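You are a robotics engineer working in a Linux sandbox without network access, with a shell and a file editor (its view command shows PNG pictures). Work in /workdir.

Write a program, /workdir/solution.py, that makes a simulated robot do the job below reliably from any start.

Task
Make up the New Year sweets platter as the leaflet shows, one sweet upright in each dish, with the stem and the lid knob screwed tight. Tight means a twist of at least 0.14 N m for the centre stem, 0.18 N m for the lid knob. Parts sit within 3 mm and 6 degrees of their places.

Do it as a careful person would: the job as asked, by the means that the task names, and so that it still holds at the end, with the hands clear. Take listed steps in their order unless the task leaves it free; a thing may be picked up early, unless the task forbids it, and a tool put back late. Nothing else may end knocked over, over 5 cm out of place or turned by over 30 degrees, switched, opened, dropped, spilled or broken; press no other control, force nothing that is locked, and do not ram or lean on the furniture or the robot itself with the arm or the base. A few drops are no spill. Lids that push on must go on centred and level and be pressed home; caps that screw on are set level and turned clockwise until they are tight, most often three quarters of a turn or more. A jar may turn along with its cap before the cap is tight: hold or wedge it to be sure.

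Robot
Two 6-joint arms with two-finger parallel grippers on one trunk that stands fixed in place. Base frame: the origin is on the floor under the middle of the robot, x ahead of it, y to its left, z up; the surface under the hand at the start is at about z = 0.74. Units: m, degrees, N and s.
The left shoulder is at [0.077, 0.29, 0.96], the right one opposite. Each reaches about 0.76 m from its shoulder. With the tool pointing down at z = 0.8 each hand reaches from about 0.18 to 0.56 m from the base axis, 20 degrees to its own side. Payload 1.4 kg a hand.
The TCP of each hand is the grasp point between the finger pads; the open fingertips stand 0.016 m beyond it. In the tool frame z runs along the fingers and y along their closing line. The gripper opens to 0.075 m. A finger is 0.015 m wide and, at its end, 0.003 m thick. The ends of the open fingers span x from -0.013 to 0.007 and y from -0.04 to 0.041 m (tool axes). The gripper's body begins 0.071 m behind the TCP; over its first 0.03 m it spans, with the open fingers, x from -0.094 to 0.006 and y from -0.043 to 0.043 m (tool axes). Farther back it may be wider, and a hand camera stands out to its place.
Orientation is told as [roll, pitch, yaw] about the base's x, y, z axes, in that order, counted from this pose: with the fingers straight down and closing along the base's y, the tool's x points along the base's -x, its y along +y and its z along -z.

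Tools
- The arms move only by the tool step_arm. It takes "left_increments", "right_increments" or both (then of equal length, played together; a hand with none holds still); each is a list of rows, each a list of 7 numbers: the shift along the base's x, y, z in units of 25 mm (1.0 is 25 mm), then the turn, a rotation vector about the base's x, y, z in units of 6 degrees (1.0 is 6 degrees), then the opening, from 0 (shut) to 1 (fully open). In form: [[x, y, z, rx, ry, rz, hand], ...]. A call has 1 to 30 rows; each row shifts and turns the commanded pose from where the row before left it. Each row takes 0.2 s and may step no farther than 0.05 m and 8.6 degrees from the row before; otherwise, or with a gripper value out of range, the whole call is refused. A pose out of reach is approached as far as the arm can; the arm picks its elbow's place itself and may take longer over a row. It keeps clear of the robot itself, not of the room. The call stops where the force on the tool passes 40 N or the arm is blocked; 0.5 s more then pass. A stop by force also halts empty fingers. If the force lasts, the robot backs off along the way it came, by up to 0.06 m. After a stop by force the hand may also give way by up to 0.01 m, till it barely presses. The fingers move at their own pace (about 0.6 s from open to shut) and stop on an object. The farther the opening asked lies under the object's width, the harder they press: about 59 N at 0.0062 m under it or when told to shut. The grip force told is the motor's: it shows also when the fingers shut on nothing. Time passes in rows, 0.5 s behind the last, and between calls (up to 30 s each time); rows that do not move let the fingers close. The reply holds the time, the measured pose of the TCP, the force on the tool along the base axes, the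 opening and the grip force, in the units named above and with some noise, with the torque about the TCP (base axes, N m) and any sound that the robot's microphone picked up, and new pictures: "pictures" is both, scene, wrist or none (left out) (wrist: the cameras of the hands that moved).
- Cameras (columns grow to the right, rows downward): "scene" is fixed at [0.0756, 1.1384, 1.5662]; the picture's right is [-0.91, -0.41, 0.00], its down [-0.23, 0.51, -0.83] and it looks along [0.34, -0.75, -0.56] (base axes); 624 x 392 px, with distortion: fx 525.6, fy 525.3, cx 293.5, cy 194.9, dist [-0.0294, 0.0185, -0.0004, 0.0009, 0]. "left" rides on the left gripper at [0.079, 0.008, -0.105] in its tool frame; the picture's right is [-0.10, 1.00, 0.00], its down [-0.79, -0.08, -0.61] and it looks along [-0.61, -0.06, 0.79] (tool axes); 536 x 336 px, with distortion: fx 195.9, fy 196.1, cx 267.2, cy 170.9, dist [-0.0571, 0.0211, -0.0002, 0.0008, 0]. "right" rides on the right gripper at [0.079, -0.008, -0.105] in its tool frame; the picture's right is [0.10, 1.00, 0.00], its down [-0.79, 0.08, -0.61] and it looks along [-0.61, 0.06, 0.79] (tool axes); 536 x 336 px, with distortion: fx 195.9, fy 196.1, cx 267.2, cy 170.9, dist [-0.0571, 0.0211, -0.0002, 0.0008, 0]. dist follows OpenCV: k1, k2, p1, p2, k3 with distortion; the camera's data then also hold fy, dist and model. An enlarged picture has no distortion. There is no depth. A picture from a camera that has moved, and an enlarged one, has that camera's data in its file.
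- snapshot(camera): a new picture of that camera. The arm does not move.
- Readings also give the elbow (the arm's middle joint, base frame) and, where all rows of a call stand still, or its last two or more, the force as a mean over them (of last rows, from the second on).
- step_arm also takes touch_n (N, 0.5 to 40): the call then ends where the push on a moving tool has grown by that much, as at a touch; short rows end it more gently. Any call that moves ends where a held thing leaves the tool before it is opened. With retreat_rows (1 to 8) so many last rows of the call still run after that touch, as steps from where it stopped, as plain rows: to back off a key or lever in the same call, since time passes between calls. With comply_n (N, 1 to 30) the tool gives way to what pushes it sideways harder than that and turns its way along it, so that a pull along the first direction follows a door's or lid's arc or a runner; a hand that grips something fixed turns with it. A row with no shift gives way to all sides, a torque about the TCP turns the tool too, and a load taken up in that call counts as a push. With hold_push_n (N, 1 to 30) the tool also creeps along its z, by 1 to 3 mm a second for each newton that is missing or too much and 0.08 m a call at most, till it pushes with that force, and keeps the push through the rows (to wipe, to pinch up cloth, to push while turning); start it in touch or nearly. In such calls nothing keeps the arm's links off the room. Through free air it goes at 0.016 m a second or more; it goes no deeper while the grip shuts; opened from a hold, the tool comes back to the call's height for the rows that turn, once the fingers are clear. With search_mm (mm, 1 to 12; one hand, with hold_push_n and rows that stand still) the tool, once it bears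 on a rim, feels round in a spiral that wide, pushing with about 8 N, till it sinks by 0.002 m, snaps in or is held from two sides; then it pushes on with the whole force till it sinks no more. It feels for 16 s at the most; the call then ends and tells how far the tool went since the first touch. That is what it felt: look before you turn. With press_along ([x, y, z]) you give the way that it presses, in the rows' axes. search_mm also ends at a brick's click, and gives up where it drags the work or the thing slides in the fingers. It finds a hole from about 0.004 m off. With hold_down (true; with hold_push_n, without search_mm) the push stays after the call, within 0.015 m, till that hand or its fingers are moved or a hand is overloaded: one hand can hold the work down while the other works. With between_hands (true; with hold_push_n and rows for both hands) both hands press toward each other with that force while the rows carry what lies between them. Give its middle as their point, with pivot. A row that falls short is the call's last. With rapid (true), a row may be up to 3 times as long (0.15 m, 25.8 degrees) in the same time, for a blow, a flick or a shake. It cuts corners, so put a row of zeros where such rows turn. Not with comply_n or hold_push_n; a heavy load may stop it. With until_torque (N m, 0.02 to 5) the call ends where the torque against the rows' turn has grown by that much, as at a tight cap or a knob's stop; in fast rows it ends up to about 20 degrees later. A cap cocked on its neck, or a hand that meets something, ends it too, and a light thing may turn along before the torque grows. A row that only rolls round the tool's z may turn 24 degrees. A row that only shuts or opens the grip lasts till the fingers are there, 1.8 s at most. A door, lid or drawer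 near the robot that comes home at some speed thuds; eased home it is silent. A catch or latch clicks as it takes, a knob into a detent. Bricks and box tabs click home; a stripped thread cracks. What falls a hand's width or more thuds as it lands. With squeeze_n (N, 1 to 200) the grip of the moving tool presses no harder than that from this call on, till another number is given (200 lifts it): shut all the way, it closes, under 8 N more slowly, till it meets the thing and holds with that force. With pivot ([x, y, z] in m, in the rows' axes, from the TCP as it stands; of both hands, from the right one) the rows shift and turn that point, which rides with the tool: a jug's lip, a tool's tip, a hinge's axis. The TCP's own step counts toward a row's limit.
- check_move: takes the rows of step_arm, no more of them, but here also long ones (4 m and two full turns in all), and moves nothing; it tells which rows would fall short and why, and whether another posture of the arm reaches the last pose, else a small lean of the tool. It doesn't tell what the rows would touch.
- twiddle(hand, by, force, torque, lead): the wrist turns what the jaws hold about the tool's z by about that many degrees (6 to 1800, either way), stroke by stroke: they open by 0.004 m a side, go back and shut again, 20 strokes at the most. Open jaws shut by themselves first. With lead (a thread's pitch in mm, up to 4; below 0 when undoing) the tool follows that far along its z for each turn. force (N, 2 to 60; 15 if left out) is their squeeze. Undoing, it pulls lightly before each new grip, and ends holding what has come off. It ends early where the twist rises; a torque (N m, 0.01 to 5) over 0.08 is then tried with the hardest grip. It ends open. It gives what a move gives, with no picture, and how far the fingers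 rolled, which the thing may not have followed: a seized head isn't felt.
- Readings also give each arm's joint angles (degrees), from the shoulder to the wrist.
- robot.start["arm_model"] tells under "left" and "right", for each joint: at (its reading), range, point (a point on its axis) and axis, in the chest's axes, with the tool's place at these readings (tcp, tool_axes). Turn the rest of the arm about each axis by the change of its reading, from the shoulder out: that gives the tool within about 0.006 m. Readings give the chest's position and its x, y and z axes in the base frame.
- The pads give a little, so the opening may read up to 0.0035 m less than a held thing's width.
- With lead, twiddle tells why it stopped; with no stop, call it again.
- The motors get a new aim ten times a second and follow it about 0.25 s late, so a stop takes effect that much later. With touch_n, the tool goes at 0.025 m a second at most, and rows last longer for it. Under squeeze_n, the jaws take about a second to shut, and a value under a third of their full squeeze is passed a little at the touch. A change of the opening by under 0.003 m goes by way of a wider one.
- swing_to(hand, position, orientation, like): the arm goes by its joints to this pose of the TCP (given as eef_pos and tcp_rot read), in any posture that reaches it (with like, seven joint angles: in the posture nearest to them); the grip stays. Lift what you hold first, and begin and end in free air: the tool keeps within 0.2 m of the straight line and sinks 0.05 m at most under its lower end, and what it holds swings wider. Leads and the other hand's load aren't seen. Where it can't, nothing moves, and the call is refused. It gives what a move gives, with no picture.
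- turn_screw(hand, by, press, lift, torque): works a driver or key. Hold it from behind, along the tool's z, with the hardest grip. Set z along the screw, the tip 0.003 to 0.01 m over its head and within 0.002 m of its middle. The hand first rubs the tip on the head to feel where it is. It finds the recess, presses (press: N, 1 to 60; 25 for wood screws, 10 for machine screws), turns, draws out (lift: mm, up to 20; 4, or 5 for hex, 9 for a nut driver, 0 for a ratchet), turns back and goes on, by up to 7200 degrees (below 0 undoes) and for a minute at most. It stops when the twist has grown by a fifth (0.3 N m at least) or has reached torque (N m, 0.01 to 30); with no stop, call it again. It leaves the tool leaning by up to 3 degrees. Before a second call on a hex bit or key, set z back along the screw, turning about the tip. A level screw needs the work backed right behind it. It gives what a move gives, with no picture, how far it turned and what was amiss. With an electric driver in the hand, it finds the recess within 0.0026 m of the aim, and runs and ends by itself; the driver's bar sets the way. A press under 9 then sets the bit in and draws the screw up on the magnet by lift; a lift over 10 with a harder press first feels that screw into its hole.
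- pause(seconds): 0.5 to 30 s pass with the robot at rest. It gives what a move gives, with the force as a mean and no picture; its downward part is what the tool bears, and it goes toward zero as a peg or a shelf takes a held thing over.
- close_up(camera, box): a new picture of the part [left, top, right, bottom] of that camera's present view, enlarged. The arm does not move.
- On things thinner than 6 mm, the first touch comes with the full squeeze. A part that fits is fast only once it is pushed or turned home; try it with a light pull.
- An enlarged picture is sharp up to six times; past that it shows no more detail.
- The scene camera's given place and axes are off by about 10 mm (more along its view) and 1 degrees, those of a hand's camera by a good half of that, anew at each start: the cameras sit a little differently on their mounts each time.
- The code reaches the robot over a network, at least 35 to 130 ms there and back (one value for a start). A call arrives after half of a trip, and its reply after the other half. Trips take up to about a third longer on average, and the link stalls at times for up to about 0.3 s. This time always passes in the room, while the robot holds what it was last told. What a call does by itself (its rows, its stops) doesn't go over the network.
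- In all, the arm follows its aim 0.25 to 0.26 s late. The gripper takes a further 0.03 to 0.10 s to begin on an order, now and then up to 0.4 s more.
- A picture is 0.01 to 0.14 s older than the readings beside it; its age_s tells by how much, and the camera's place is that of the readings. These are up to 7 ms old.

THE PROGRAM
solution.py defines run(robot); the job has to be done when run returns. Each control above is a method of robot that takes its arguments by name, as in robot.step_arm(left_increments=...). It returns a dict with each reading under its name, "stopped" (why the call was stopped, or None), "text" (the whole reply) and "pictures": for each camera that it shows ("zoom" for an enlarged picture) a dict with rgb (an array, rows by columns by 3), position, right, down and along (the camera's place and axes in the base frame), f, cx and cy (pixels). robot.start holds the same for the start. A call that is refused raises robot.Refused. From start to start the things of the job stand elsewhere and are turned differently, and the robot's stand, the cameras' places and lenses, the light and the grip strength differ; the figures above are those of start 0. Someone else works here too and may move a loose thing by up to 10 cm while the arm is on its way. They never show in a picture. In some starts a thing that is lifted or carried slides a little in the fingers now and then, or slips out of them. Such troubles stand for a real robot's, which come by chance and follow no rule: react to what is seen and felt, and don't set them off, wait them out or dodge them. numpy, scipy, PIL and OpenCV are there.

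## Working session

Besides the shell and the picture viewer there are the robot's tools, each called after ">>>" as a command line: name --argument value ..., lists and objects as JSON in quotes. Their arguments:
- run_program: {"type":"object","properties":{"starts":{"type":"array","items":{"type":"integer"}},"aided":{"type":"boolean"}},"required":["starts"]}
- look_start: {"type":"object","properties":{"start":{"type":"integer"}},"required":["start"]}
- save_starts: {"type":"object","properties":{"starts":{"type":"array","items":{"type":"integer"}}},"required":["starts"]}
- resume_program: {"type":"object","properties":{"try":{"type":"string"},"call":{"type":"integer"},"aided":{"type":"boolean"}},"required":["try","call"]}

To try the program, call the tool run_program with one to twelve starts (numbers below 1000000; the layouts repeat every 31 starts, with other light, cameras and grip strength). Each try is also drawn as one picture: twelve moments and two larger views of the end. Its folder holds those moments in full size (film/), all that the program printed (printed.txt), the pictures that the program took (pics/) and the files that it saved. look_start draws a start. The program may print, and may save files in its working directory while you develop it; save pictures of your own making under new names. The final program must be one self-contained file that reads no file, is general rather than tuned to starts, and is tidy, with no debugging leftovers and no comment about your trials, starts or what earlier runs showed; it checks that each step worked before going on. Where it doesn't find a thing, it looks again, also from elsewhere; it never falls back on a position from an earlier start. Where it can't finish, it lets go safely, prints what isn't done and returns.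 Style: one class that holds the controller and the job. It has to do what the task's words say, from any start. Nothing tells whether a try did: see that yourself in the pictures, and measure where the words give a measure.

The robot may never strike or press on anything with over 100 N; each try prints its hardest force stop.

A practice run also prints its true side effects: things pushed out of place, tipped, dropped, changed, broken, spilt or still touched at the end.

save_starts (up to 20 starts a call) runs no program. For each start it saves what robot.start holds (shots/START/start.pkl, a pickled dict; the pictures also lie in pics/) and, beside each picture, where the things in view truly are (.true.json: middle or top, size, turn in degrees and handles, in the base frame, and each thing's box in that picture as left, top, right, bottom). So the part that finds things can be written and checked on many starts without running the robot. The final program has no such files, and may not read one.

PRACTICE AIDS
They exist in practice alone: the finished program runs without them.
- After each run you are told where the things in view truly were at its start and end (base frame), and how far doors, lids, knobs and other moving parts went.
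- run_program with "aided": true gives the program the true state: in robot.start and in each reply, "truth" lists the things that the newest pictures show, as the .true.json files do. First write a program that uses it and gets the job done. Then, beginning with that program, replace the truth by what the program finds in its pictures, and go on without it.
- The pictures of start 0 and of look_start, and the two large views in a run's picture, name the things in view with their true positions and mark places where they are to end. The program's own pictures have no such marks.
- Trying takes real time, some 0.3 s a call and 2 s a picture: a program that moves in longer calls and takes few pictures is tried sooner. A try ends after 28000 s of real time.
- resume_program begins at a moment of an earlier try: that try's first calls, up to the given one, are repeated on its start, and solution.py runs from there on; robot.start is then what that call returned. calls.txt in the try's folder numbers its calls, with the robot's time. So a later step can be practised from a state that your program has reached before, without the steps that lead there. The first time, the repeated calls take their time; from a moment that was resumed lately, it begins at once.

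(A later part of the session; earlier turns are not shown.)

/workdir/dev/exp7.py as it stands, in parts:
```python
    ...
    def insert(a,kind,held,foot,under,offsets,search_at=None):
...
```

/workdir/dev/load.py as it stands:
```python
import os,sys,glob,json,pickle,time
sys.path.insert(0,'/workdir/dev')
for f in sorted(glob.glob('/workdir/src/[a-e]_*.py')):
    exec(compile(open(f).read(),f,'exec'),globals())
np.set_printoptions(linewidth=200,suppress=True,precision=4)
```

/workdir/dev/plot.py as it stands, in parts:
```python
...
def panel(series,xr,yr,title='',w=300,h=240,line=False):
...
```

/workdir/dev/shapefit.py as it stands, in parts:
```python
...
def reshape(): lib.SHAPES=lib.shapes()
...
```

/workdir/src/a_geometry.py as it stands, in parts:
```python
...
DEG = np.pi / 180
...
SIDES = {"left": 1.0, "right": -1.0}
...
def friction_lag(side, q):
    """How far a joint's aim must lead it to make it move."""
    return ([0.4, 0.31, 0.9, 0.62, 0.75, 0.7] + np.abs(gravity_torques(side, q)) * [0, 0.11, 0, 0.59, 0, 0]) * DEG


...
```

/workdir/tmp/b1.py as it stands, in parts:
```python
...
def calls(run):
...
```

```bash
cd /workdir; python3 tmp/b1.py 019_start0 30 130 | cut -c1-175
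```

```text
30 step r 13 t 52.9 dq [-20.42 -18.73  25.64 -27.21 -31.31 -61.71] q-aim [ 0.28  0.3  -0.23  0.34  0.57  0.71] q [  8.   7. 118.  18.  76. -17.] tau [6.57 5.57 0.83]
32 step r 13 t 56.2 dq [ -9.79   5.44 -12.87  10.38  20.88  26.71] q-aim [ 0.32 -0.21  0.68 -0.57 -0.37 -0.52] q [ -2.  12. 105.  28.  97.  10.] tau [7.5  5.71 0.78]
34 step r 14 t 59.6 dq [ -5.8  -11.59   7.62  28.11   4.41  35.29] q-aim [ 0.2   0.18  0.03 -0.56  0.21 -0.8 ] q [ -8.   1. 113.  56. 101.  45.] tau [5.35 5.25 0.25]
37 step r 23 t 65.1 dq [  13.38   33.95  -32.27    9.2   -11.89 -108.81] q-aim [-0.07 -0.12  0.33  0.01 -0.4   0.73] q [  6.  35.  80.  65.  90. -64.] tau [ 9.75  4.97 -0.01]
39 step r 14 t 68.5 dq [ -2.37 -23.94  32.68  -3.57   1.5   51.  ] q-aim [ 0.34  0.31 -0.29  0.23 -0.01 -0.54] q [  3.  11. 113.  62.  91. -13.] tau [ 6.19  4.63 -0.13]
41 step r 17 t 102.5 dq [ 33.87  18.43 -10.79 -24.72  -3.61   6.31] q-aim [-0.1  -0.29  0.5   0.6  -0.17 -0.29] q [ 37.  29. 102.  37.  87.  -6.] tau [8.86 4.77 0.28]
43 step r 6 t 104.5 dq [ 0.37  0.89 -0.91 -0.4   0.1   0.58] q-aim [0.08 0.26 0.03 0.14 0.   0.14] q [ 37.  30. 101.  37.  87.  -6.] tau [8.99 4.78 0.29]
44 step r 17 t 108.5 dq [-0.07  7.5  -0.   -5.29 -0.1  -0.  ] q-aim [-0.07 -1.45  0.1   0.49 -0.1  -0.  ] q [ 37.  37. 101.  31.  87.  -6.] tau [9.51 4.38 0.23]
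45 step r 5 t 110.1 dq [-0.02 -1.83 -0.    1.82  0.01 -0.01] q-aim [-0.02  1.31  0.1  -0.53  0.01 -0.01] q [ 37.  36. 101.  33.  87.  -6.] tau [9.38 4.47 0.23]
46 step r 7 t 112.1 dq [-0.02  2.15 -0.02 -1.43 -0.01  0.03] q-aim [-0.02 -1.48  0.08  0.54 -0.01  0.03] q [ 37.  38. 101.  32.  87.  -6.] tau [9.51 4.35 0.22]
47 step r 1 t 112.9 dq [ 0.05 -0.05 -0.01 -0.    0.08 -0.02] q-aim [ 0.05  0.2   0.09  0.07  0.08 -0.02] q [ 37.  38. 101.  32.  87.  -6.] tau [9.51 4.36 0.22]
48 step r 2 t 116.0 dq [ 0.05 -0.04  0.06 -0.06  0.01  0.02] q-aim [0.1  0.15 0.15 0.01 0.09 0.  ] q [ 37.  38. 101.  32.  87.  -6.] tau [9.51 4.36 0.22]
49 step r 10 t 118.6 dq [-0.08 -4.47  0.04  3.06 -0.08 -0.02] q-aim [-0.08  1.2   0.21 -0.36 -0.07 -0.03] q [ 37.  33. 101.  35.  87.  -6.] tau [9.22 4.6  0.25]
50 step r 9 t 121.0 dq [-8.2  -8.64 12.66 -3.86  1.21  5.9 ] q-aim [ 0.19  0.59 -0.03  0.48 -0.15 -0.54] q [ 29.  25. 114.  31.  89.   0.] tau [7.91 4.41 0.25]
52 step r 6 t 122.8 dq [-0.01 -0.02 -0.02 -0.03  0.68  0.79] q-aim [0.2  0.49 0.15 0.18 0.07 0.02] q [ 29.  25. 114.  31.  89.   1.] tau [7.91 4.41 0.25]
53 step r 6 t 124.6 dq [ 0.1   0.   -0.   -0.01 -0.71 -0.06] q-aim [ 0.1   0.36  0.17  0.06  0.   -0.06] q [ 29.  25. 114.  31.  89.   1.] tau [7.91 4.41 0.25]
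54 step r 6 t 126.4 dq [ 0.03  0.   -0.01  0.    0.99  0.01] q-aim [0.03 0.36 0.16 0.07 0.05 0.01] q [ 29.  25. 114.  31.  90.   1.] tau [7.91 4.41 0.25]
55 step r 13 t 129.6 dq [ 0.07  6.08 -0.01 -4.69  0.01  0.04] q-aim [ 0.07 -1.34  0.15  0.78  0.01  0.04] q [ 29.  31. 114.  26.  90.   1.] tau [8.34 4.05 0.22]
56 step r 1 t 130.4 dq [ 0.02 -0.09  0.02 -0.   -0.    0.01] q-aim [0.02 0.26 0.18 0.05 0.   0.01] q [ 29.  31. 114.  26.  90.   1.] tau [8.34 4.05 0.22]
57 step r 2 t 131.5 dq [ 0.01 -0.01 -0.    0.   -0.    0.  ] q-aim [ 0.02  0.26  0.17  0.06 -0.    0.01] q [ 29.  31. 114.  26.  90.   1.] tau [8.34 4.05 0.22]
58 step r 17 t 135.5 dq [-0.02 -9.17  0.01  5.68  0.02 -0.07] q-aim [-0.02  1.16  0.11 -0.66  0.02 -0.07] q [ 29.  21. 114.  32.  90.   1.] tau [7.69 4.62 0.3 ]
59 step r 18 t 143.1 dq [-39.61 -38.01   8.52  32.9    0.73   0.1 ] q-aim [ 0.62  0.04  0.5  -0.4   0.55  0.26] q [-10. -17. 123.  65.  90.   1.] tau [2.89 5.29 0.22]
60 step l 19 t 147.4 dq [ 41.15  44.22 -18.42 -30.35  -3.79   4.01] q-aim [-0.05 -0.37  0.88  0.2   0.03  0.05] q [ 31.  28. 104.  34.  86.   4.] tau [8.75 4.81 0.34]
62 step l 6 t 149.4 dq [ 0.03  0.93 -1.19  0.01 -0.04  0.02] q-aim [-0.1   0.06  0.4  -0.09  0.08  0.05] q [ 31.  29. 103.  34.  86.   4.] tau [8.88 4.83 0.35]
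63 step l 6 t 151.2 dq [ 0.04 -0.02 -0.   -0.01  0.66  0.01] q-aim [ 0.04  0.23  0.1   0.06 -0.04  0.01] q [ 31.  29. 103.  34.  87.   4.] tau [8.88 4.83 0.35]
64 step l 6 t 153.0 dq [-0.11 -0.01  0.    0.02 -1.   -0.  ] q-aim [-0.11  0.24  0.1   0.09  0.04 -0.  ] q [ 31.  29. 103.  34.  86.   4.] tau [8.88 4.83 0.35]
65 step l 17 t 157.0 dq [ 0.04  7.89  0.2  -5.29  0.11  0.05] q-aim [ 0.04 -1.12  0.3   0.86  0.11  0.05] q [ 31.  37. 103.  28.  86.   4.] tau [9.41 4.38 0.28]
66 step l 1 t 157.8 dq [-0.   -0.09  0.   -0.01 -0.04 -0.  ] q-aim [-0.    0.16  0.1   0.06 -0.04 -0.  ] q [ 31.  37. 103.  28.  86.   4.] tau [9.41 4.39 0.28]
67 step l 2 t 160.3 dq [ 0.04 -0.01 -0.08  0.11  0.03  0.02] q-aim [ 0.04  0.15  0.02  0.18 -0.01  0.02] q [ 31.  37. 103.  29.  86.   4.] tau [9.41 4.39 0.28]
68 step l 10 t 162.9 dq [ 0.02 -4.3  -0.14  2.45 -0.02 -0.06] q-aim [ 0.02  1.4   0.04 -0.87  0.02 -0.07] q [ 31.  32. 103.  31.  86.   4.] tau [9.15 4.66 0.33]
69 step l 16 t 166.7 dq [-32.88  -0.91   0.12   1.75   0.79  -2.9 ] q-aim [-0.07  0.41  0.07  0.5   0.26 -0.12] q [ -2.  31. 103.  33.  87.   1.] tau [9.05 4.67 0.31]
71 step l 13 t 170.1 dq [-0.06  5.41  0.19 -4.54  0.03 -0.02] q-aim [-0.06 -1.53  0.36  0.71  0.05 -0.03] q [ -2.  37. 103.  28.  87.   1.] tau [9.41 4.37 0.28]
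72 step l 1 t 170.8 dq [-0.01 -0.08 -0.07  0.13  0.06 -0.  ] q-aim [-0.01  0.29  0.09  0.21  0.09 -0.01] q [ -2.  37. 103.  28.  87.   1.] tau [9.41 4.38 0.28]
73 step l 2 t 172.0 dq [-0.1  -0.01 -0.01  0.01 -0.06  0.  ] q-aim [-0.11  0.27  0.09  0.22  0.03 -0.01] q [ -2.  37. 103.  28.  87.   1.] tau [9.41 4.38 0.28]
74 step l 17 t 176.0 dq [ 0.08 -8.04 -0.22  5.29 -0.02 -0.01] q-aim [ 0.08  1.47 -0.12 -0.34 -0.02 -0.01] q [ -2.  29. 103.  34.  87.   1.] tau [8.88 4.84 0.35]
75 step l 20 t 181.2 dq [ 39.84  19.94 -31.69  14.6   -7.57 -39.5 ] q-aim [ 0.07 -0.53  0.97 -0.62  0.15  0.55] q [ 38.  49.  71.  48.  79. -39.] tau [11.47  5.16  0.28]
77 step l 6 t 183.2 dq [ 0.09 -0.01 -0.02 -0.03  0.77  0.04] q-aim [0.09 0.24 0.08 0.04 0.07 0.04] q [ 38.  49.  71.  48.  80. -39.] tau [11.47  5.16  0.29]
78 step l 6 t 185.0 dq [ 0.01  0.01  0.01  0.01 -0.88 -0.  ] q-aim [ 0.01  0.26  0.11  0.08  0.14 -0.  ] q [ 38.  49.  71.  48.  79. -39.] tau [11.47  5.16  0.28]
79 step l 18 t 189.2 dq [ 0.15  6.44  0.31 -5.01  0.11  0.07] q-aim [ 0.15 -1.63  0.41  0.22  0.11  0.07] q [ 38.  55.  72.  43.  79. -39.] tau [11.82  4.92  0.24]
80 step l 5 t 190.8 dq [-0.01 -1.73 -0.1   1.61 -0.02  0.01] q-aim [-0.01  1.56 -0.   -0.62 -0.02  0.01] q [ 38.  53.  71.  45.  79. -39.] tau [11.74  4.99  0.25]
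81 step l 7 t 192.8 dq [ 0.05  1.78  0.1  -1.21 -0.    0.02] q-aim [ 0.05 -1.6   0.2   0.47 -0.    0.02] q [ 38.  55.  72.  44.  79. -39.] tau [11.81  4.91  0.23]
82 step l 1 t 193.6 dq [-0.04 -0.11  0.    0.01 -0.02 -0.01] q-aim [-0.04  0.14  0.1   0.08 -0.02 -0.01] q [ 38.  55.  72.  44.  79. -39.] tau [11.81  4.91  0.24]
83 step l 2 t 195.5 dq [ 0.14 -0.   -0.01 -0.2   0.09 -0.8 ] q-aim [ 0.1   0.14  0.09 -0.11  0.07 -0.81] q [ 38.  55.  71.  43.  79. -39.] tau [11.81  4.92  0.24]
84 step l 24 t 200.9 dq [ 11.   -17.48  32.62 -17.59   2.53  11.37] q-aim [ 0.07  0.07  0.39 -1.93  1.46  0.01] q [ 49.  37. 104.  26.  82. -28.] tau [9.43 4.3  0.3 ]
85 step l 1 t 201.7 dq [-0.01 -0.    0.01 -0.08  0.1   0.  ] q-aim [-0.01  0.25  0.11 -0.01  0.1   0.  ] q [ 49.  37. 104.  26.  82. -28.] tau [9.43 4.31 0.3 ]
86 step l 2 t 202.8 dq [-0.03  0.04 -0.01 -0.06  0.01 -0.07] q-aim [-0.04  0.28  0.1  -0.07  0.11 -0.07] q [ 49.  38. 104.  26.  82. -28.] tau [9.43 4.3  0.3 ]
87 step l 17 t 206.9 dq [ 0.07 -8.27 -0.24  5.4   0.05 -0.04] q-aim [ 0.07  1.17 -0.14 -0.73  0.05 -0.04] q [ 49.  29. 104.  31.  82. -28.] tau [8.91 4.79 0.37]
89 step l 26 t 215.3 dq [-59.66 -47.15  19.14  31.62   5.16  29.84] q-aim [-0.01 -0.41  0.24 -0.19 -0.01 -0.48] q [-10. -18. 123.  63.  87.   2.] tau [2.78 5.36 0.29]
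90 step r 21 t 220.1 dq [ 24.11  68.83 -50.2  -48.    -1.28  -0.47] q-aim [ 0.02  0.27  0.27  0.21 -0.08  0.22] q [14. 52. 72. 17. 89.  1.] tau [12.27  5.61  0.86]
92 step r 6 t 222.0 dq [-0.    0.04  0.01 -0.01  0.89  0.09] q-aim [-0.    0.29  0.11  0.06  0.19  0.09] q [14. 52. 72. 17. 90.  1.] tau [12.27  5.61  0.86]
93 step r 6 t 223.8 dq [-0.   -0.02 -0.01  0.   -1.4  -0.  ] q-aim [-0.    0.23  0.09  0.07  0.07 -0.  ] q [13. 52. 72. 17. 88.  1.] tau [12.27  5.61  0.86]
94 step r 17 t 227.8 dq [-0.02  5.9  -0.05 -5.02 -0.   -0.01] q-aim [-0.02 -1.42  0.05  0.66 -0.   -0.01] q [13. 58. 72. 12. 88.  1.] tau [12.54  5.39  0.85]
95 step r 5 t 229.4 dq [-0.01 -1.43  0.01  2.6   0.03  0.  ] q-aim [-0.01  2.03  0.11 -0.2   0.03  0.  ] q [13. 57. 72. 14. 88.  1.] tau [12.46  5.42  0.82]
96 step r 5 t 231.0 dq [ 0.07  1.41 -0.04 -1.66  0.05 -0.01] q-aim [ 0.07 -1.43  0.06  1.08  0.05 -0.01] q [14. 58. 72. 13. 88.  1.] tau [12.52  5.38  0.83]
97 step r 1 t 231.7 dq [-0.01 -0.11  0.05 -0.04  0.   -0.  ] q-aim [-0.01  0.14  0.15  0.03  0.   -0.  ] q [14. 58. 72. 13. 88.  1.] tau [12.52  5.38  0.83]
98 step r 2 t 233.5 dq [-0.   -0.01 -0.    0.   -0.    0.  ] q-aim [-0.01  0.13  0.15  0.04  0.   -0.  ] q [14. 58. 72. 13. 88.  1.] tau [12.52  5.38  0.83]
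99 step r 10 t 236.1 dq [ 0.04 -3.35  0.02  2.71  0.02  0.01] q-aim [ 0.04  1.86  0.26 -0.49  0.03  0.  ] q [14. 55. 72. 16. 88.  1.] tau [12.38  5.52  0.84]
100 step r 19 t 240.5 dq [44.4  -9.15 15.49 -7.31 -0.68 -0.1 ] q-aim [ 0.29  0.63 -0.23  0.66  0.07  0.2 ] q [58. 45. 87.  8. 88.  1.] tau [11.29  5.29  0.86]
102 step r 7 t 242.6 dq [ 0.77 -0.06  0.14 -0.77  3.18 -0.4 ] q-aim [-0.06  0.7  -0.16 -0.03 -0.01  0.2 ] q [59. 45. 88.  7. 91.  0.] tau [11.29  5.3   0.87]
103 step r 6 t 244.3 dq [ 0.04  0.05 -0.05 -0.02  0.8  -0.03] q-aim [ 0.04  0.5   0.18  0.42  0.09 -0.02] q [59. 45. 88.  7. 92.  0.] tau [11.3   5.3   0.87]
104 step r 6 t 246.1 dq [ 0.01 -0.01  0.01  0.01 -1.06  0.  ] q-aim [0.01 0.44 0.24 0.44 0.07 0.01] q [59. 45. 88.  7. 91.  0.] tau [11.3   5.3   0.87]
105 step r 14 t 249.5 dq [ 0.04  4.53 -0.09 -3.31  0.06  0.02] q-aim [ 0.04 -1.48  0.13  1.19  0.06  0.02] q [59. 50. 88.  4. 91.  0.] tau [11.52  5.07  0.85]
106 step r 1 t 250.3 dq [ 0.05 -0.1   0.01  0.    0.02  0.01] q-aim [0.05 0.36 0.24 0.43 0.01 0.02] q [59. 50. 88.  4. 91.  0.] tau [11.52  5.08  0.85]
107 step r 2 t 251.5 dq [ 0.   -0.01 -0.01  0.    0.    0.  ] q-aim [0.05 0.34 0.23 0.43 0.01 0.02] q [59. 50. 88.  4. 91.  0.] tau [11.52  5.08  0.86]
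108 step r 17 t 255.5 dq [-0.08 -6.31  0.    5.41 -0.08 -0.02] q-aim [-0.08  2.02  0.1  -0.56 -0.08 -0.02] q [59. 44. 88. 10. 91.  0.] tau [11.18  5.38  0.87]
109 step r 29 t 262.3 dq [-68.9  -59.81  34.36  55.16  -0.86   1.24] q-aim [ 0.75  0.41 -0.25 -0.41  0.08  0.57] q [-10. -16. 122.  65.  90.   1.] tau [2.95 5.3  0.23]
110 step l 18 t 266.5 dq [ 34.21  31.4    3.5  -37.6   -2.03  -4.68] q-aim [ 0.04 -0.54  0.82  0.26 -0.1   0.53] q [ 24.  13. 126.  25.  85.  -3.] tau [6.41 4.45 0.35]
112 step l 7 t 268.7 dq [-0.91  1.41 -1.9   0.29 -0.01 -1.48] q-aim [ 0.25 -0.3   0.39  0.15  0.11  0.09] q [ 23.  15. 125.  25.  85.  -4.] tau [6.64 4.48 0.36]
113 step l 17 t 272.7 dq [ 0.2   9.5   0.29 -7.2   0.02  0.08] q-aim [ 0.2  -1.63  0.39  0.71  0.02  0.08] q [ 23.  24. 125.  18.  85.  -4.] tau [7.33 3.85 0.3 ]
114 step l 5 t 274.3 dq [ 0.08 -2.61 -0.04  1.75  0.02 -0.  ] q-aim [ 0.08  0.46  0.06 -0.55  0.02 -0.  ] q [ 23.  22. 125.  20.  85.  -4.] tau [7.16 4.04 0.32]
115 step l 8 t 276.5 dq [ 0.08  3.12  0.16 -2.15 -0.    0.03] q-aim [ 0.08 -1.57  0.26  0.69 -0.    0.03] q [ 23.  25. 125.  18.  85.  -4.] tau [7.35 3.81 0.29]
116 step l 1 t 277.2 dq [-0.02 -0.12 -0.04  0.06  0.   -0.01] q-aim [-0.02  0.13  0.06  0.13  0.   -0.01] q [ 23.  25. 125.  18.  85.  -4.] tau [7.35 3.82 0.29]
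117 step l 2 t 279.0 dq [ 0.01 -0.06  0.03  0.01 -0.    0.01] q-aim [-0.01  0.07  0.08  0.14 -0.   -0.  ] q [ 23.  25. 125.  18.  85.  -4.] tau [7.34 3.82 0.29]
118 step l 10 t 281.7 dq [ 0.11 -5.89 -0.15  3.75  0.01 -0.02] q-aim [ 0.11  0.5   0.03 -0.42  0.04 -0.03] q [ 23.  19. 125.  22.  85.  -4.] tau [6.96 4.24 0.35]
119 step l 11 t 284.4 dq [ 12.    26.01 -48.07  22.24  -0.43   0.39] q-aim [ 0.23 -1.18  1.78 -0.98 -0.03  0.36] q [35. 45. 77. 44. 85. -4.] tau [11.11  5.17  0.34]
122 step l 6 t 286.5 dq [ 0.61 -0.02  1.89 -1.01  1.24 -0.2 ] q-aim [ 0.19  0.35  0.76  0.03 -0.1   0.14] q [36. 45. 79. 43. 86. -4.] tau [11.03  5.1   0.32]
123 step l 6 t 288.3 dq [ 0.05  0.01  0.01  0.01 -0.54  0.08] q-aim [0.05 0.43 0.2  0.12 0.19 0.07] q [36. 45. 79. 43. 85. -4.] tau [11.03  5.1   0.32]
124 step l 6 t 290.1 dq [ 0.04 -0.04  0.04 -0.02  1.21  0.01] q-aim [0.04 0.37 0.24 0.09 0.11 0.01] q [36. 45. 79. 43. 87. -4.] tau [11.03  5.1   0.32]
125 step l 9 t 292.5 dq [ 0.09  2.52  0.14 -2.87 -0.    0.04] q-aim [ 0.09 -1.75  0.34  0.72  0.02  0.04] q [36. 47. 79. 40. 87. -4.] tau [11.21  5.02  0.33]
126 step l 4 t 293.9 dq [ 0.02  0.02  0.1  -0.24  0.13 -0.03] q-aim [ 0.02 -1.96 -0.19  0.84 -0.73 -0.01] q [36. 47. 79. 40. 87. -4.] tau [11.21  5.02  0.33]
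127 step l 4 t 295.2 dq [ 0.02  0.04 -0.01 -0.06  0.06  0.01] q-aim [ 0.04 -1.94 -0.23  1.44 -0.7   0.05] q [36. 47. 79. 40. 87. -4.] tau [11.21  5.02  0.33]
128 step l 4 t 296.6 dq [ 0.09 -0.04  0.01 -0.01  0.21  0.09] q-aim [ 0.13 -2.02 -0.12  2.   -0.58  0.16] q [36. 47. 79. 40. 87. -4.] tau [11.21  5.02  0.33]
129 step l 4 t 298.0 dq [ 0.02  0.04 -0.04 -0.04  0.1   0.11] q-aim [ 0.08 -1.94 -0.07  2.52 -0.71  0.19] q [36. 47. 79. 40. 87. -4.] tau [11.21  5.02  0.33]
130 step l 4 t 299.3 dq [ 0.   -0.04  0.05 -0.06  0.06  0.  ] q-aim [ 0.07 -2.01  0.1   3.01 -0.72  0.1 ] q [36. 47. 79. 40. 87. -4.] tau [11.21  5.02  0.34]
```

```bash
cd /workdir; cat > tmp/b3.py <<'E'
import sys,pickle
sys.path.insert(0,'tmp')
from b1 import *
import matplotlib;matplotlib.use('Agg');import matplotlib.pyplot as plt
E
python3 tmp/b3.py 2>&1 | tail -1; cat dev/plot.py | head -30; python3 tmp/b1.py 019_start0 131 215 | grep " l " | cut -c1-150
```

```text
ModuleNotFoundError: No module named 'matplotlib'
import numpy as np,cv2
def panel(series,xr,yr,title='',w=300,h=240,line=False):
    im=np.full((h,w,3),255,np.uint8);cols=[(200,0,0),(0,0,220),(0,150,0),(200,0,200),(0,160,160),(120,120,0),(0,0,0),(255,128,0)]
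    X=lambda x:int((x-xr[0])/(xr[1]-xr[0])*(w-1));Y=lambda y:int((h-1)-(y-yr[0])/(yr[1]-yr[0])*(h-1))
    for r,f,v in((xr,X,1),(yr,Y,0)):
        st=10**np.floor(np.log10((r[1]-r[0])/2.5));st*=2 if (r[1]-r[0])/st>12 else 1
        for t in np.arange(np.ceil(r[0]/st),r[1]/st)*st:
            c=(120,)*3 if abs(t)<1e-9 else (220,)*3
            cv2.line(im,*(((f(t),0),(f(t),h)) if v else ((0,f(t)),(w,f(t)))),c,1)
            cv2.putText(im,'%g'%round(t,6),(f(t),h-3) if v else (1,f(t)),0,0.3,(0,0,0))
    for k,(x,y) in enumerate(series):
        p=[(X(a),Y(b)) for a,b in zip(x,y)]
        for q in p: cv2.circle(im,q,2,cols[k%8],-1)
        if line: cv2.polylines(im,[np.int32(p)],False,cols[k%8],1)
    cv2.putText(im,title,(30,12),0,0.45,(0,0,0));cv2.rectangle(im,(0,0),(w-1,h-1),(0,0,0));return im
131 step l 4 t 300.7 dq [ 0.01  0.07 -0.06 -0.03  0.04  0.01] q-aim [ 0.08 -1.91  0.08  3.54 -0.53  0.1 ] q [36. 47. 79. 40. 87. -4.] tau [11.22  5.02
132 step l 4 t 302.1 dq [-0.01 -0.    0.02 -0.09 -0.   -0.  ] q-aim [ 0.06 -1.98  0.26  4.03 -0.6   0.11] q [36. 47. 79. 39. 87. -4.] tau [11.22  5.02
133 step l 4 t 303.4 dq [-0.   -0.   -0.01 -0.1  -0.    0.  ] q-aim [ 0.1  -1.98  0.31  4.46 -0.71  0.13] q [36. 47. 79. 39. 87. -4.] tau [11.22  5.03
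134 step l 4 t 304.8 dq [ 0.02 -0.04  0.03 -0.7   0.18  0.01] q-aim [ 0.14 -2.02  0.41  4.28 -0.71  0.17] q [36. 47. 79. 39. 87. -4.] tau [11.23  5.04
135 step l 9 t 307.2 dq [-0.02 -3.34  0.28  3.39 -0.15 -0.06] q-aim [-0.02  1.67  0.48 -0.34 -0.14 -0.06] q [36. 44. 79. 42. 87. -4.] tau [10.98  5.13
138 step l 6 t 309.3 dq [-0.41  0.11 -0.09  0.82 -0.81 -0.36] q-aim [ 0.31 -0.27  1.14 -0.03  0.18  0.05] q [36. 44. 79. 43. 86. -4.] tau [10.97  5.11
139 step l 6 t 311.1 dq [ 0.21 -0.07 -0.    0.07  0.56  0.  ] q-aim [ 0.21  0.35  0.2   0.18 -0.03 -0.  ] q [36. 44. 79. 43. 87. -4.] tau [10.97  5.12
140 step l 10 t 313.6 dq [ 0.13  2.88  0.22 -3.75  0.02  0.08] q-aim [ 0.13 -1.87  0.42  0.3   0.04  0.07] q [36. 47. 79. 39. 87. -4.] tau [11.18  5.0
141 step l 4 t 315.0 dq [ 0.03  0.13  0.14 -0.14  0.02  0.01] q-aim [ 0.03 -1.85 -0.15  0.93 -0.44  0.03] q [36. 47. 79. 39. 87. -4.] tau [11.18  5.02
142 step l 4 t 316.4 dq [-0.03  0.    0.02 -0.07 -0.01 -0.01] q-aim [-0.02 -1.97 -0.14  1.76 -0.43  0.03] q [36. 47. 79. 39. 87. -4.] tau [11.18  5.02
143 step l 4 t 317.8 dq [ 0.04 -0.   -0.01 -0.03  0.11  0.02] q-aim [ 0.07 -1.98 -0.09  2.3  -0.45  0.07] q [36. 47. 79. 39. 87. -4.] tau [11.18  5.02
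144 step l 4 t 319.1 dq [ 0.02  0.    0.02 -0.06 -0.04  0.01] q-aim [ 0.03 -1.97  0.04  2.79 -0.25  0.06] q [36. 47. 79. 39. 87. -4.] tau [11.18  5.02
145 step l 4 t 320.5 dq [-0.07 -0.   -0.01 -0.03  0.03 -0.03] q-aim [-0.02 -1.98  0.09  3.31 -0.67  0.05] q [36. 47. 79. 39. 87. -4.] tau [11.18  5.02
146 step l 4 t 321.9 dq [ 0.03  0.    0.01 -0.07  0.06  0.01] q-aim [ 0.08 -1.97  0.21  3.79 -0.51  0.11] q [36. 47. 79. 39. 87. -4.] tau [11.19  5.02
147 step l 4 t 323.2 dq [ 0.02 -0.04  0.01 -0.03 -0.05  0.01] q-aim [ 0.05 -2.01  0.29  4.31 -0.33  0.09] q [36. 47. 79. 39. 87. -4.] tau [11.18  5.03
148 step l 4 t 324.6 dq [ 0.03  0.01 -0.   -0.11  0.09  0.02] q-aim [ 0.08 -1.96  0.37  4.77 -0.49  0.12] q [36. 47. 79. 39. 87. -4.] tau [11.19  5.03
149 step l 4 t 326.0 dq [ 0.01  0.    0.01 -0.37 -0.01  0.01] q-aim [ 0.05 -1.97  0.46  4.92 -0.26  0.11] q [36. 47. 80. 38. 87. -4.] tau [11.19  5.04
150 step l 9 t 328.4 dq [-0.04 -3.33 -0.2   3.42 -0.06 -0.06] q-aim [-0.04  1.69  0.   -0.12 -0.04 -0.07] q [36. 44. 79. 42. 87. -4.] tau [10.97  5.15
153 step l 6 t 330.4 dq [-0.1   0.4  -0.32  1.18 -0.85  0.72] q-aim [ 0.11 -0.19  0.95  0.   -0.07  0.46] q [36. 44. 79. 43. 86. -4.] tau [10.98  5.12
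154 step l 10 t 333.1 dq [ 0.05  2.92  0.22 -3.58  0.02  0.03] q-aim [ 0.05 -1.78  0.41  0.26  0.04  0.02] q [36. 47. 79. 39. 86. -3.] tau [11.19  5.0
155 step l 4 t 334.4 dq [ 0.07  0.18 -0.03 -0.03  0.18  0.08] q-aim [ 0.07 -1.8  -0.32  1.04 -0.92  0.11] q [36. 47. 79. 39. 86. -3.] tau [11.2   5.02
156 step l 4 t 335.8 dq [-0.02  0.01  0.01 -0.08  0.04 -0.01] q-aim [ 0.01 -1.97 -0.16  1.68 -0.58  0.04] q [36. 47. 79. 39. 87. -3.] tau [11.2   5.02
157 step l 4 t 337.2 dq [0. 0. 0. 0. 0. 0.] q-aim [ 0.03 -1.98 -0.09  2.23 -0.58  0.06] q [36. 47. 79. 39. 87. -3.] tau [11.2   5.02  0.34]
158 step l 4 t 338.5 dq [ 0.   -0.   -0.01 -0.03 -0.   -0.  ] q-aim [ 0.05 -1.98 -0.    2.76 -0.63  0.08] q [36. 47. 79. 39. 87. -3.] tau [11.2   5.02
159 step l 4 t 339.9 dq [ 0.03  0.01  0.   -0.01  0.09  0.02] q-aim [ 0.1  -1.96  0.1   3.3  -0.61  0.12] q [36. 47. 79. 39. 87. -3.] tau [11.2   5.02
160 step l 4 t 341.3 dq [-0.04  0.    0.02 -0.06  0.01  0.03] q-aim [ 0.01 -1.97  0.22  3.81 -0.4   0.11] q [36. 47. 79. 39. 87. -3.] tau [11.2   5.02
161 step l 4 t 342.6 dq [-0.07 -0.03 -0.02 -0.01 -0.11 -0.03] q-aim [-0.01 -2.01  0.26  4.35 -0.55  0.07] q [36. 47. 79. 39. 87. -3.] tau [11.2   5.03
162 step l 4 t 344.0 dq [-0.02  0.    0.   -0.28  0.2  -0.01] q-aim [ 0.04 -1.97  0.38  4.63 -0.94  0.11] q [36. 47. 79. 39. 87. -3.] tau [11.21  5.03
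163 step l 4 t 345.4 dq [ 0.09  0.01  0.01 -0.53 -0.06  0.1 ] q-aim [ 0.09 -1.96  0.42  4.55  0.13  0.16] q [36. 47. 79. 38. 87. -3.] tau [11.22  5.04
164 step l 4 t 346.7 dq [-0.06  0.   -0.02 -0.11  0.04 -0.08] q-aim [-0.02 -1.98  0.36  4.81 -0.61  0.01] q [36. 47. 79. 38. 87. -3.] tau [11.22  5.05
165 step l 9 t 349.1 dq [ 0.03 -3.69  0.21  3.4  -0.07 -0.03] q-aim [ 0.03  1.4   0.41 -0.5  -0.05 -0.04] q [36. 44. 79. 42. 87. -3.] tau [10.95  5.16
168 step l 6 t 351.2 dq [-1.05  0.64 -0.32  1.42 -1.32 -1.08] q-aim [ 0.07 -0.32  1.19 -0.24 -0.01  0.13] q [35. 44. 79. 43. 85. -4.] tau [10.97  5.11
169 step l 10 t 353.8 dq [ 0.09  2.94  0.22 -3.39 -0.   -0.  ] q-aim [ 0.09 -1.75  0.41  0.45  0.03 -0.01] q [35. 47. 79. 40. 85. -4.] tau [11.18  5.0
170 step l 4 t 355.2 dq [ 0.09  0.02  0.03 -0.07  0.2  -0.  ] q-aim [ 0.09 -1.96 -0.26  1.01 -0.91  0.03] q [35. 47. 79. 40. 85. -4.] tau [11.18  5.01
171 step l 4 t 356.6 dq [ 0.01  0.01 -0.   -0.01 -0.09  0.06] q-aim [ 0.02 -1.96 -0.2   1.62 -0.5   0.11] q [35. 47. 79. 40. 85. -4.] tau [11.18  5.01
172 step l 4 t 357.9 dq [ 0.05 -0.02 -0.01 -0.02  0.09  0.02] q-aim [ 0.07 -1.99 -0.1   2.17 -0.92  0.09] q [35. 47. 79. 39. 85. -4.] tau [11.18  5.01
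173 step l 4 t 359.3 dq [-0.01 -0.02  0.01 -0.09 -0.   -0.  ] q-aim [ 0.03 -1.99  0.    2.64 -0.51  0.08] q [35. 47. 79. 39. 85. -4.] tau [11.18  5.02
174 step l 4 t 360.6 dq [-0.07  0.02 -0.01 -0.02 -0.04  0.01] q-aim [-0.02 -1.95  0.06  3.15 -0.61  0.1 ] q [35. 47. 79. 39. 85. -4.] tau [11.18  5.02
175 step l 4 t 362.0 dq [-0.04 -0.    0.02 -0.06  0.05 -0.01] q-aim [ 0.02 -1.97  0.19  3.65 -0.83  0.1 ] q [35. 47. 79. 39. 85. -4.] tau [11.18  5.02
176 step l 4 t 363.4 dq [ 0.06  0.01 -0.02 -0.01  0.05  0.02] q-aim [ 0.13 -1.97  0.24  4.2  -0.58  0.15] q [35. 47. 79. 39. 86. -4.] tau [11.19  5.02
177 step l 4 t 364.8 dq [-0.08 -0.   -0.   -0.1  -0.05 -0.03] q-aim [-0.01 -1.97  0.35  4.66 -0.54  0.1 ] q [35. 47. 79. 39. 85. -4.] tau [11.19  5.02
178 step l 4 t 366.1 dq [-0.05 -0.02  0.02 -0.08  0.05  0.02] q-aim [ 0.03 -1.99  0.45  5.11 -0.79  0.16] q [35. 47. 79. 39. 86. -4.] tau [11.19  5.02
179 step l 9 t 368.5 dq [ 0.05 -3.64 -0.24  2.09 -0.14 -0.1 ] q-aim [ 0.05  1.31 -0.04 -0.8  -0.11 -0.11] q [35. 43. 79. 41. 85. -5.] tau [10.98  5.19
182 step l 6 t 370.6 dq [ 0.73  0.84  0.11  1.77 -0.19  0.48] q-aim [-0.05  0.04  0.83  0.18  0.03  0.1 ] q [36. 44. 79. 43. 85. -4.] tau [10.97  5.09
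183 step l 6 t 372.4 dq [ 0.   -0.02 -0.04  0.09  0.66  0.  ] q-aim [ 0.    0.39  0.16  0.2  -0.01 -0.01] q [36. 44. 79. 43. 86. -4.] tau [10.97  5.1 
184 step l 6 t 374.1 dq [ 0.03 -0.    0.   -0.01 -0.79  0.01] q-aim [ 0.03  0.42  0.2   0.1   0.14 -0.  ] q [36. 44. 79. 43. 85. -4.] tau [10.97  5.1 
185 step l 10 t 376.7 dq [ 0.06  2.79  0.18 -3.31  0.02  0.03] q-aim [ 0.06 -1.82  0.37  0.62  0.05  0.02] q [36. 47. 79. 40. 85. -4.] tau [11.17  5.0
186 step l 4 t 378.1 dq [ 0.06  0.02  0.01 -0.01  0.21 -0.02] q-aim [ 0.06 -1.95 -0.28  1.08 -0.89  0.02] q [36. 47. 79. 40. 85. -4.] tau [11.17  5.01
187 step l 4 t 379.5 dq [ 0.04  0.01  0.02 -0.07 -0.01  0.02] q-aim [ 0.05 -1.96 -0.16  1.61 -0.59  0.07] q [36. 47. 79. 40. 85. -4.] tau [11.17  5.01
188 step l 4 t 380.8 dq [-0.02  0.   -0.01 -0.01  0.   -0.01] q-aim [ 0.02 -1.97 -0.11  2.19 -0.81  0.07] q [36. 47. 79. 40. 85. -4.] tau [11.17  5.01
189 step l 4 t 382.2 dq [-0.09  0.01  0.   -0.    0.06  0.  ] q-aim [-0.02 -1.96  0.    2.75 -0.8   0.11] q [36. 47. 79. 40. 85. -4.] tau [11.17  5.01
190 step l 4 t 383.6 dq [ 0.01 -0.01  0.02 -0.09  0.04  0.  ] q-aim [ 0.09 -1.98  0.12  3.23 -0.76  0.12] q [36. 47. 79. 40. 85. -4.] tau [11.17  5.01
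191 step l 4 t 385.0 dq [-0.05  0.02 -0.08  0.02  0.01 -0.02] q-aim [ 0.03 -1.95  0.1   3.8  -0.78  0.11] q [36. 47. 79. 40. 85. -4.] tau [11.18  5.01
192 step l 4 t 386.4 dq [-0.06 -0.02  0.07 -0.12 -0.01  0.02] q-aim [ 0.04 -1.99  0.35  4.23 -0.83  0.17] q [36. 47. 79. 39. 85. -4.] tau [11.18  5.01
193 step l 4 t 387.8 dq [ 0.05 -0.    0.01 -0.1   0.11  0.02] q-aim [ 0.17 -1.97  0.36  4.66 -0.85  0.19] q [36. 47. 79. 39. 86. -4.] tau [11.18  5.01
194 step l 4 t 389.1 dq [-0.01 -0.    0.01 -0.1  -0.   -0.  ] q-aim [ 0.09 -1.97  0.44  5.12 -0.71  0.16] q [36. 47. 79. 39. 86. -4.] tau [11.18  5.01
195 step l 9 t 391.5 dq [-0.04 -3.73  0.47  1.7  -0.02 -0.04] q-aim [-0.04  1.18  0.67 -0.93  0.01 -0.05] q [36. 43. 80. 41. 85. -4.] tau [10.93  5.15
198 step l 6 t 393.6 dq [-0.76  0.74 -0.3   1.47 -0.46 -0.69] q-aim [ 0.04 -0.21  1.14 -0.21  0.12 -0.05] q [35. 44. 80. 42. 85. -5.] tau [10.96  5.1 
199 step l 6 t 395.3 dq [ 0.03 -0.03  0.01  0.04  0.75  0.02] q-aim [0.03 0.39 0.21 0.15 0.08 0.01] q [35. 44. 80. 43. 86. -5.] tau [10.95  5.1   0.33
200 step l 6 t 397.1 dq [ 0.05  0.02  0.13 -0.08 -0.87 -0.02] q-aim [ 0.05  0.44  0.33  0.03  0.07 -0.03] q [35. 44. 80. 42. 85. -5.] tau [10.95  5.09
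201 step l 10 t 399.7 dq [-0.07  2.69  0.2  -3.09  0.01  0.01] q-aim [-0.07 -1.9   0.39  0.76  0.04  0.  ] q [35. 47. 80. 39. 85. -5.] tau [11.14  5. 
202 step l 4 t 401.1 dq [ 0.02  0.01  0.   -0.01  0.1   0.01] q-aim [ 0.02 -1.96 -0.29  1.09 -0.31  0.05] q [35. 47. 80. 39. 85. -5.] tau [11.14  5.  
203 step l 4 t 402.5 dq [-0.02 -0.01  0.05 -0.04  0.   -0.01] q-aim [-0.02 -1.98 -0.13  1.62 -0.41  0.03] q [35. 47. 80. 39. 85. -5.] tau [11.13  5.  
204 step l 4 t 403.8 dq [-0.01  0.02 -0.05 -0.06 -0.   -0.  ] q-aim [-0.   -1.95 -0.13  2.21 -0.42  0.05] q [35. 47. 80. 39. 85. -5.] tau [11.14  5.  
205 step l 4 t 405.2 dq [-0.    0.01 -0.01 -0.01  0.   -0.  ] q-aim [ 0.01 -1.95 -0.01  2.74 -0.43  0.07] q [35. 47. 80. 39. 85. -5.] tau [11.14  5.  
206 step l 4 t 406.6 dq [-0.02 -0.03  0.08 -0.12 -0.02 -0.01] q-aim [-0.01 -2.    0.18  3.2  -0.45  0.07] q [35. 47. 80. 39. 85. -5.] tau [11.14  5.  
207 step l 4 t 407.9 dq [ 0.04  0.02 -0.02 -0.01 -0.03  0.02] q-aim [ 0.05 -1.95  0.16  3.73  0.03  0.09] q [35. 47. 80. 39. 85. -5.] tau [11.14  5.  
208 step l 4 t 409.3 dq [ 0.01 -0.    0.01 -0.1   0.    0.06] q-aim [ 0.02 -1.96  0.28  4.2   0.06  0.14] q [35. 47. 80. 39. 85. -5.] tau [11.14  5.01
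209 step l 4 t 410.7 dq [ 0.    0.07 -0.02 -0.59 -0.18  0.01] q-aim [ 0.01 -1.89  0.33  4.14 -0.11  0.1 ] q [35. 47. 80. 38. 85. -5.] tau [11.16  5.02
210 step l 4 t 412.1 dq [-0.02  0.01  0.   -0.01  0.13 -0.06] q-aim [ 0.04 -1.96  0.32  4.52 -1.1   0.07] q [35. 47. 80. 38. 85. -5.] tau [11.16  5.02
211 step l 4 t 413.4 dq [-0.04  0.01 -0.01 -0.01 -0.05 -0.02] q-aim [ 0.02 -1.95  0.4   5.09 -0.77  0.13] q [35. 47. 80. 38. 85. -5.] tau [11.16  5.02
212 step l 9 t 415.8 dq [-0.03 -3.59 -0.14  2.34 -0.06  0.  ] q-aim [-0.03  1.36  0.06 -0.55 -0.03 -0.01] q [35. 43. 80. 41. 85. -5.] tau [10.94  5.17
215 step l 6 t 417.9 dq [ 0.28  0.87 -0.23  1.57  0.29  0.31] q-aim [-0.19 -0.02  0.86 -0.01  0.12  0.03] q [35. 44. 80. 42. 85. -4.] tau [10.96  5.1 
```

```bash
cd /workdir; cat > tmp/b3.py <<'E'
import sys,pickle
sys.path.insert(0,'tmp')
from b1 import *
from plot import panel
rows=[]
for st in (0,2,4,8,12):
    C=calls(f'019_start{st}');ps=[]
    for side in SIDES:
        a=[];b=[];sy=[];pk=[]
        for c in C:
            if c['side']!=side: continue
            if c['name']=='swing_to': sy.append((c['n'],2));continue
            A=c['aims']
            if c['q'][1]<-10*DEG: pk.append((c['n'],2.5))
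            if len(A)<4 or c['r']['stopped']: continue
            ret=abs(A[-2]-A[-3]).max()<1e-4 and abs(A[-1]-A[-2]).max()>1e-3
            for j,L in ((1,a),(2,b)):
                dq=c['q'][j]-c['q0'][j]
                if abs(dq)<1*DEG: continue
                d=np.diff(A[:-1,j]);k=np.nonzero(np.abs(d)>0.02*DEG)[0]
                if not len(k): continue
                s=np.sign(d[k[-1]])
                if s!=np.sign(dq) or abs(d[k[-1]])<.1*DEG: continue
                if not ret and (j==2 or c['r'][side+'_grip_force']>3 and s>0): continue
                L.append((c['n'],(c['q'][j]-A[-2,j]+s*friction_lag(side,c['q'])[j])/DEG))
        ps.append(panel([np.array(x).reshape(-1,2).T for x in (a,b,sy,pk)],(0,C[-1]['n']),(-3,3),f'{st} {side}',w=750,h=200))
    rows.append(np.hstack(ps))
cv2.imwrite('tmp/b3.png',np.vstack(rows))
E
python3 tmp/b3.py
```

```text
(no output)
```

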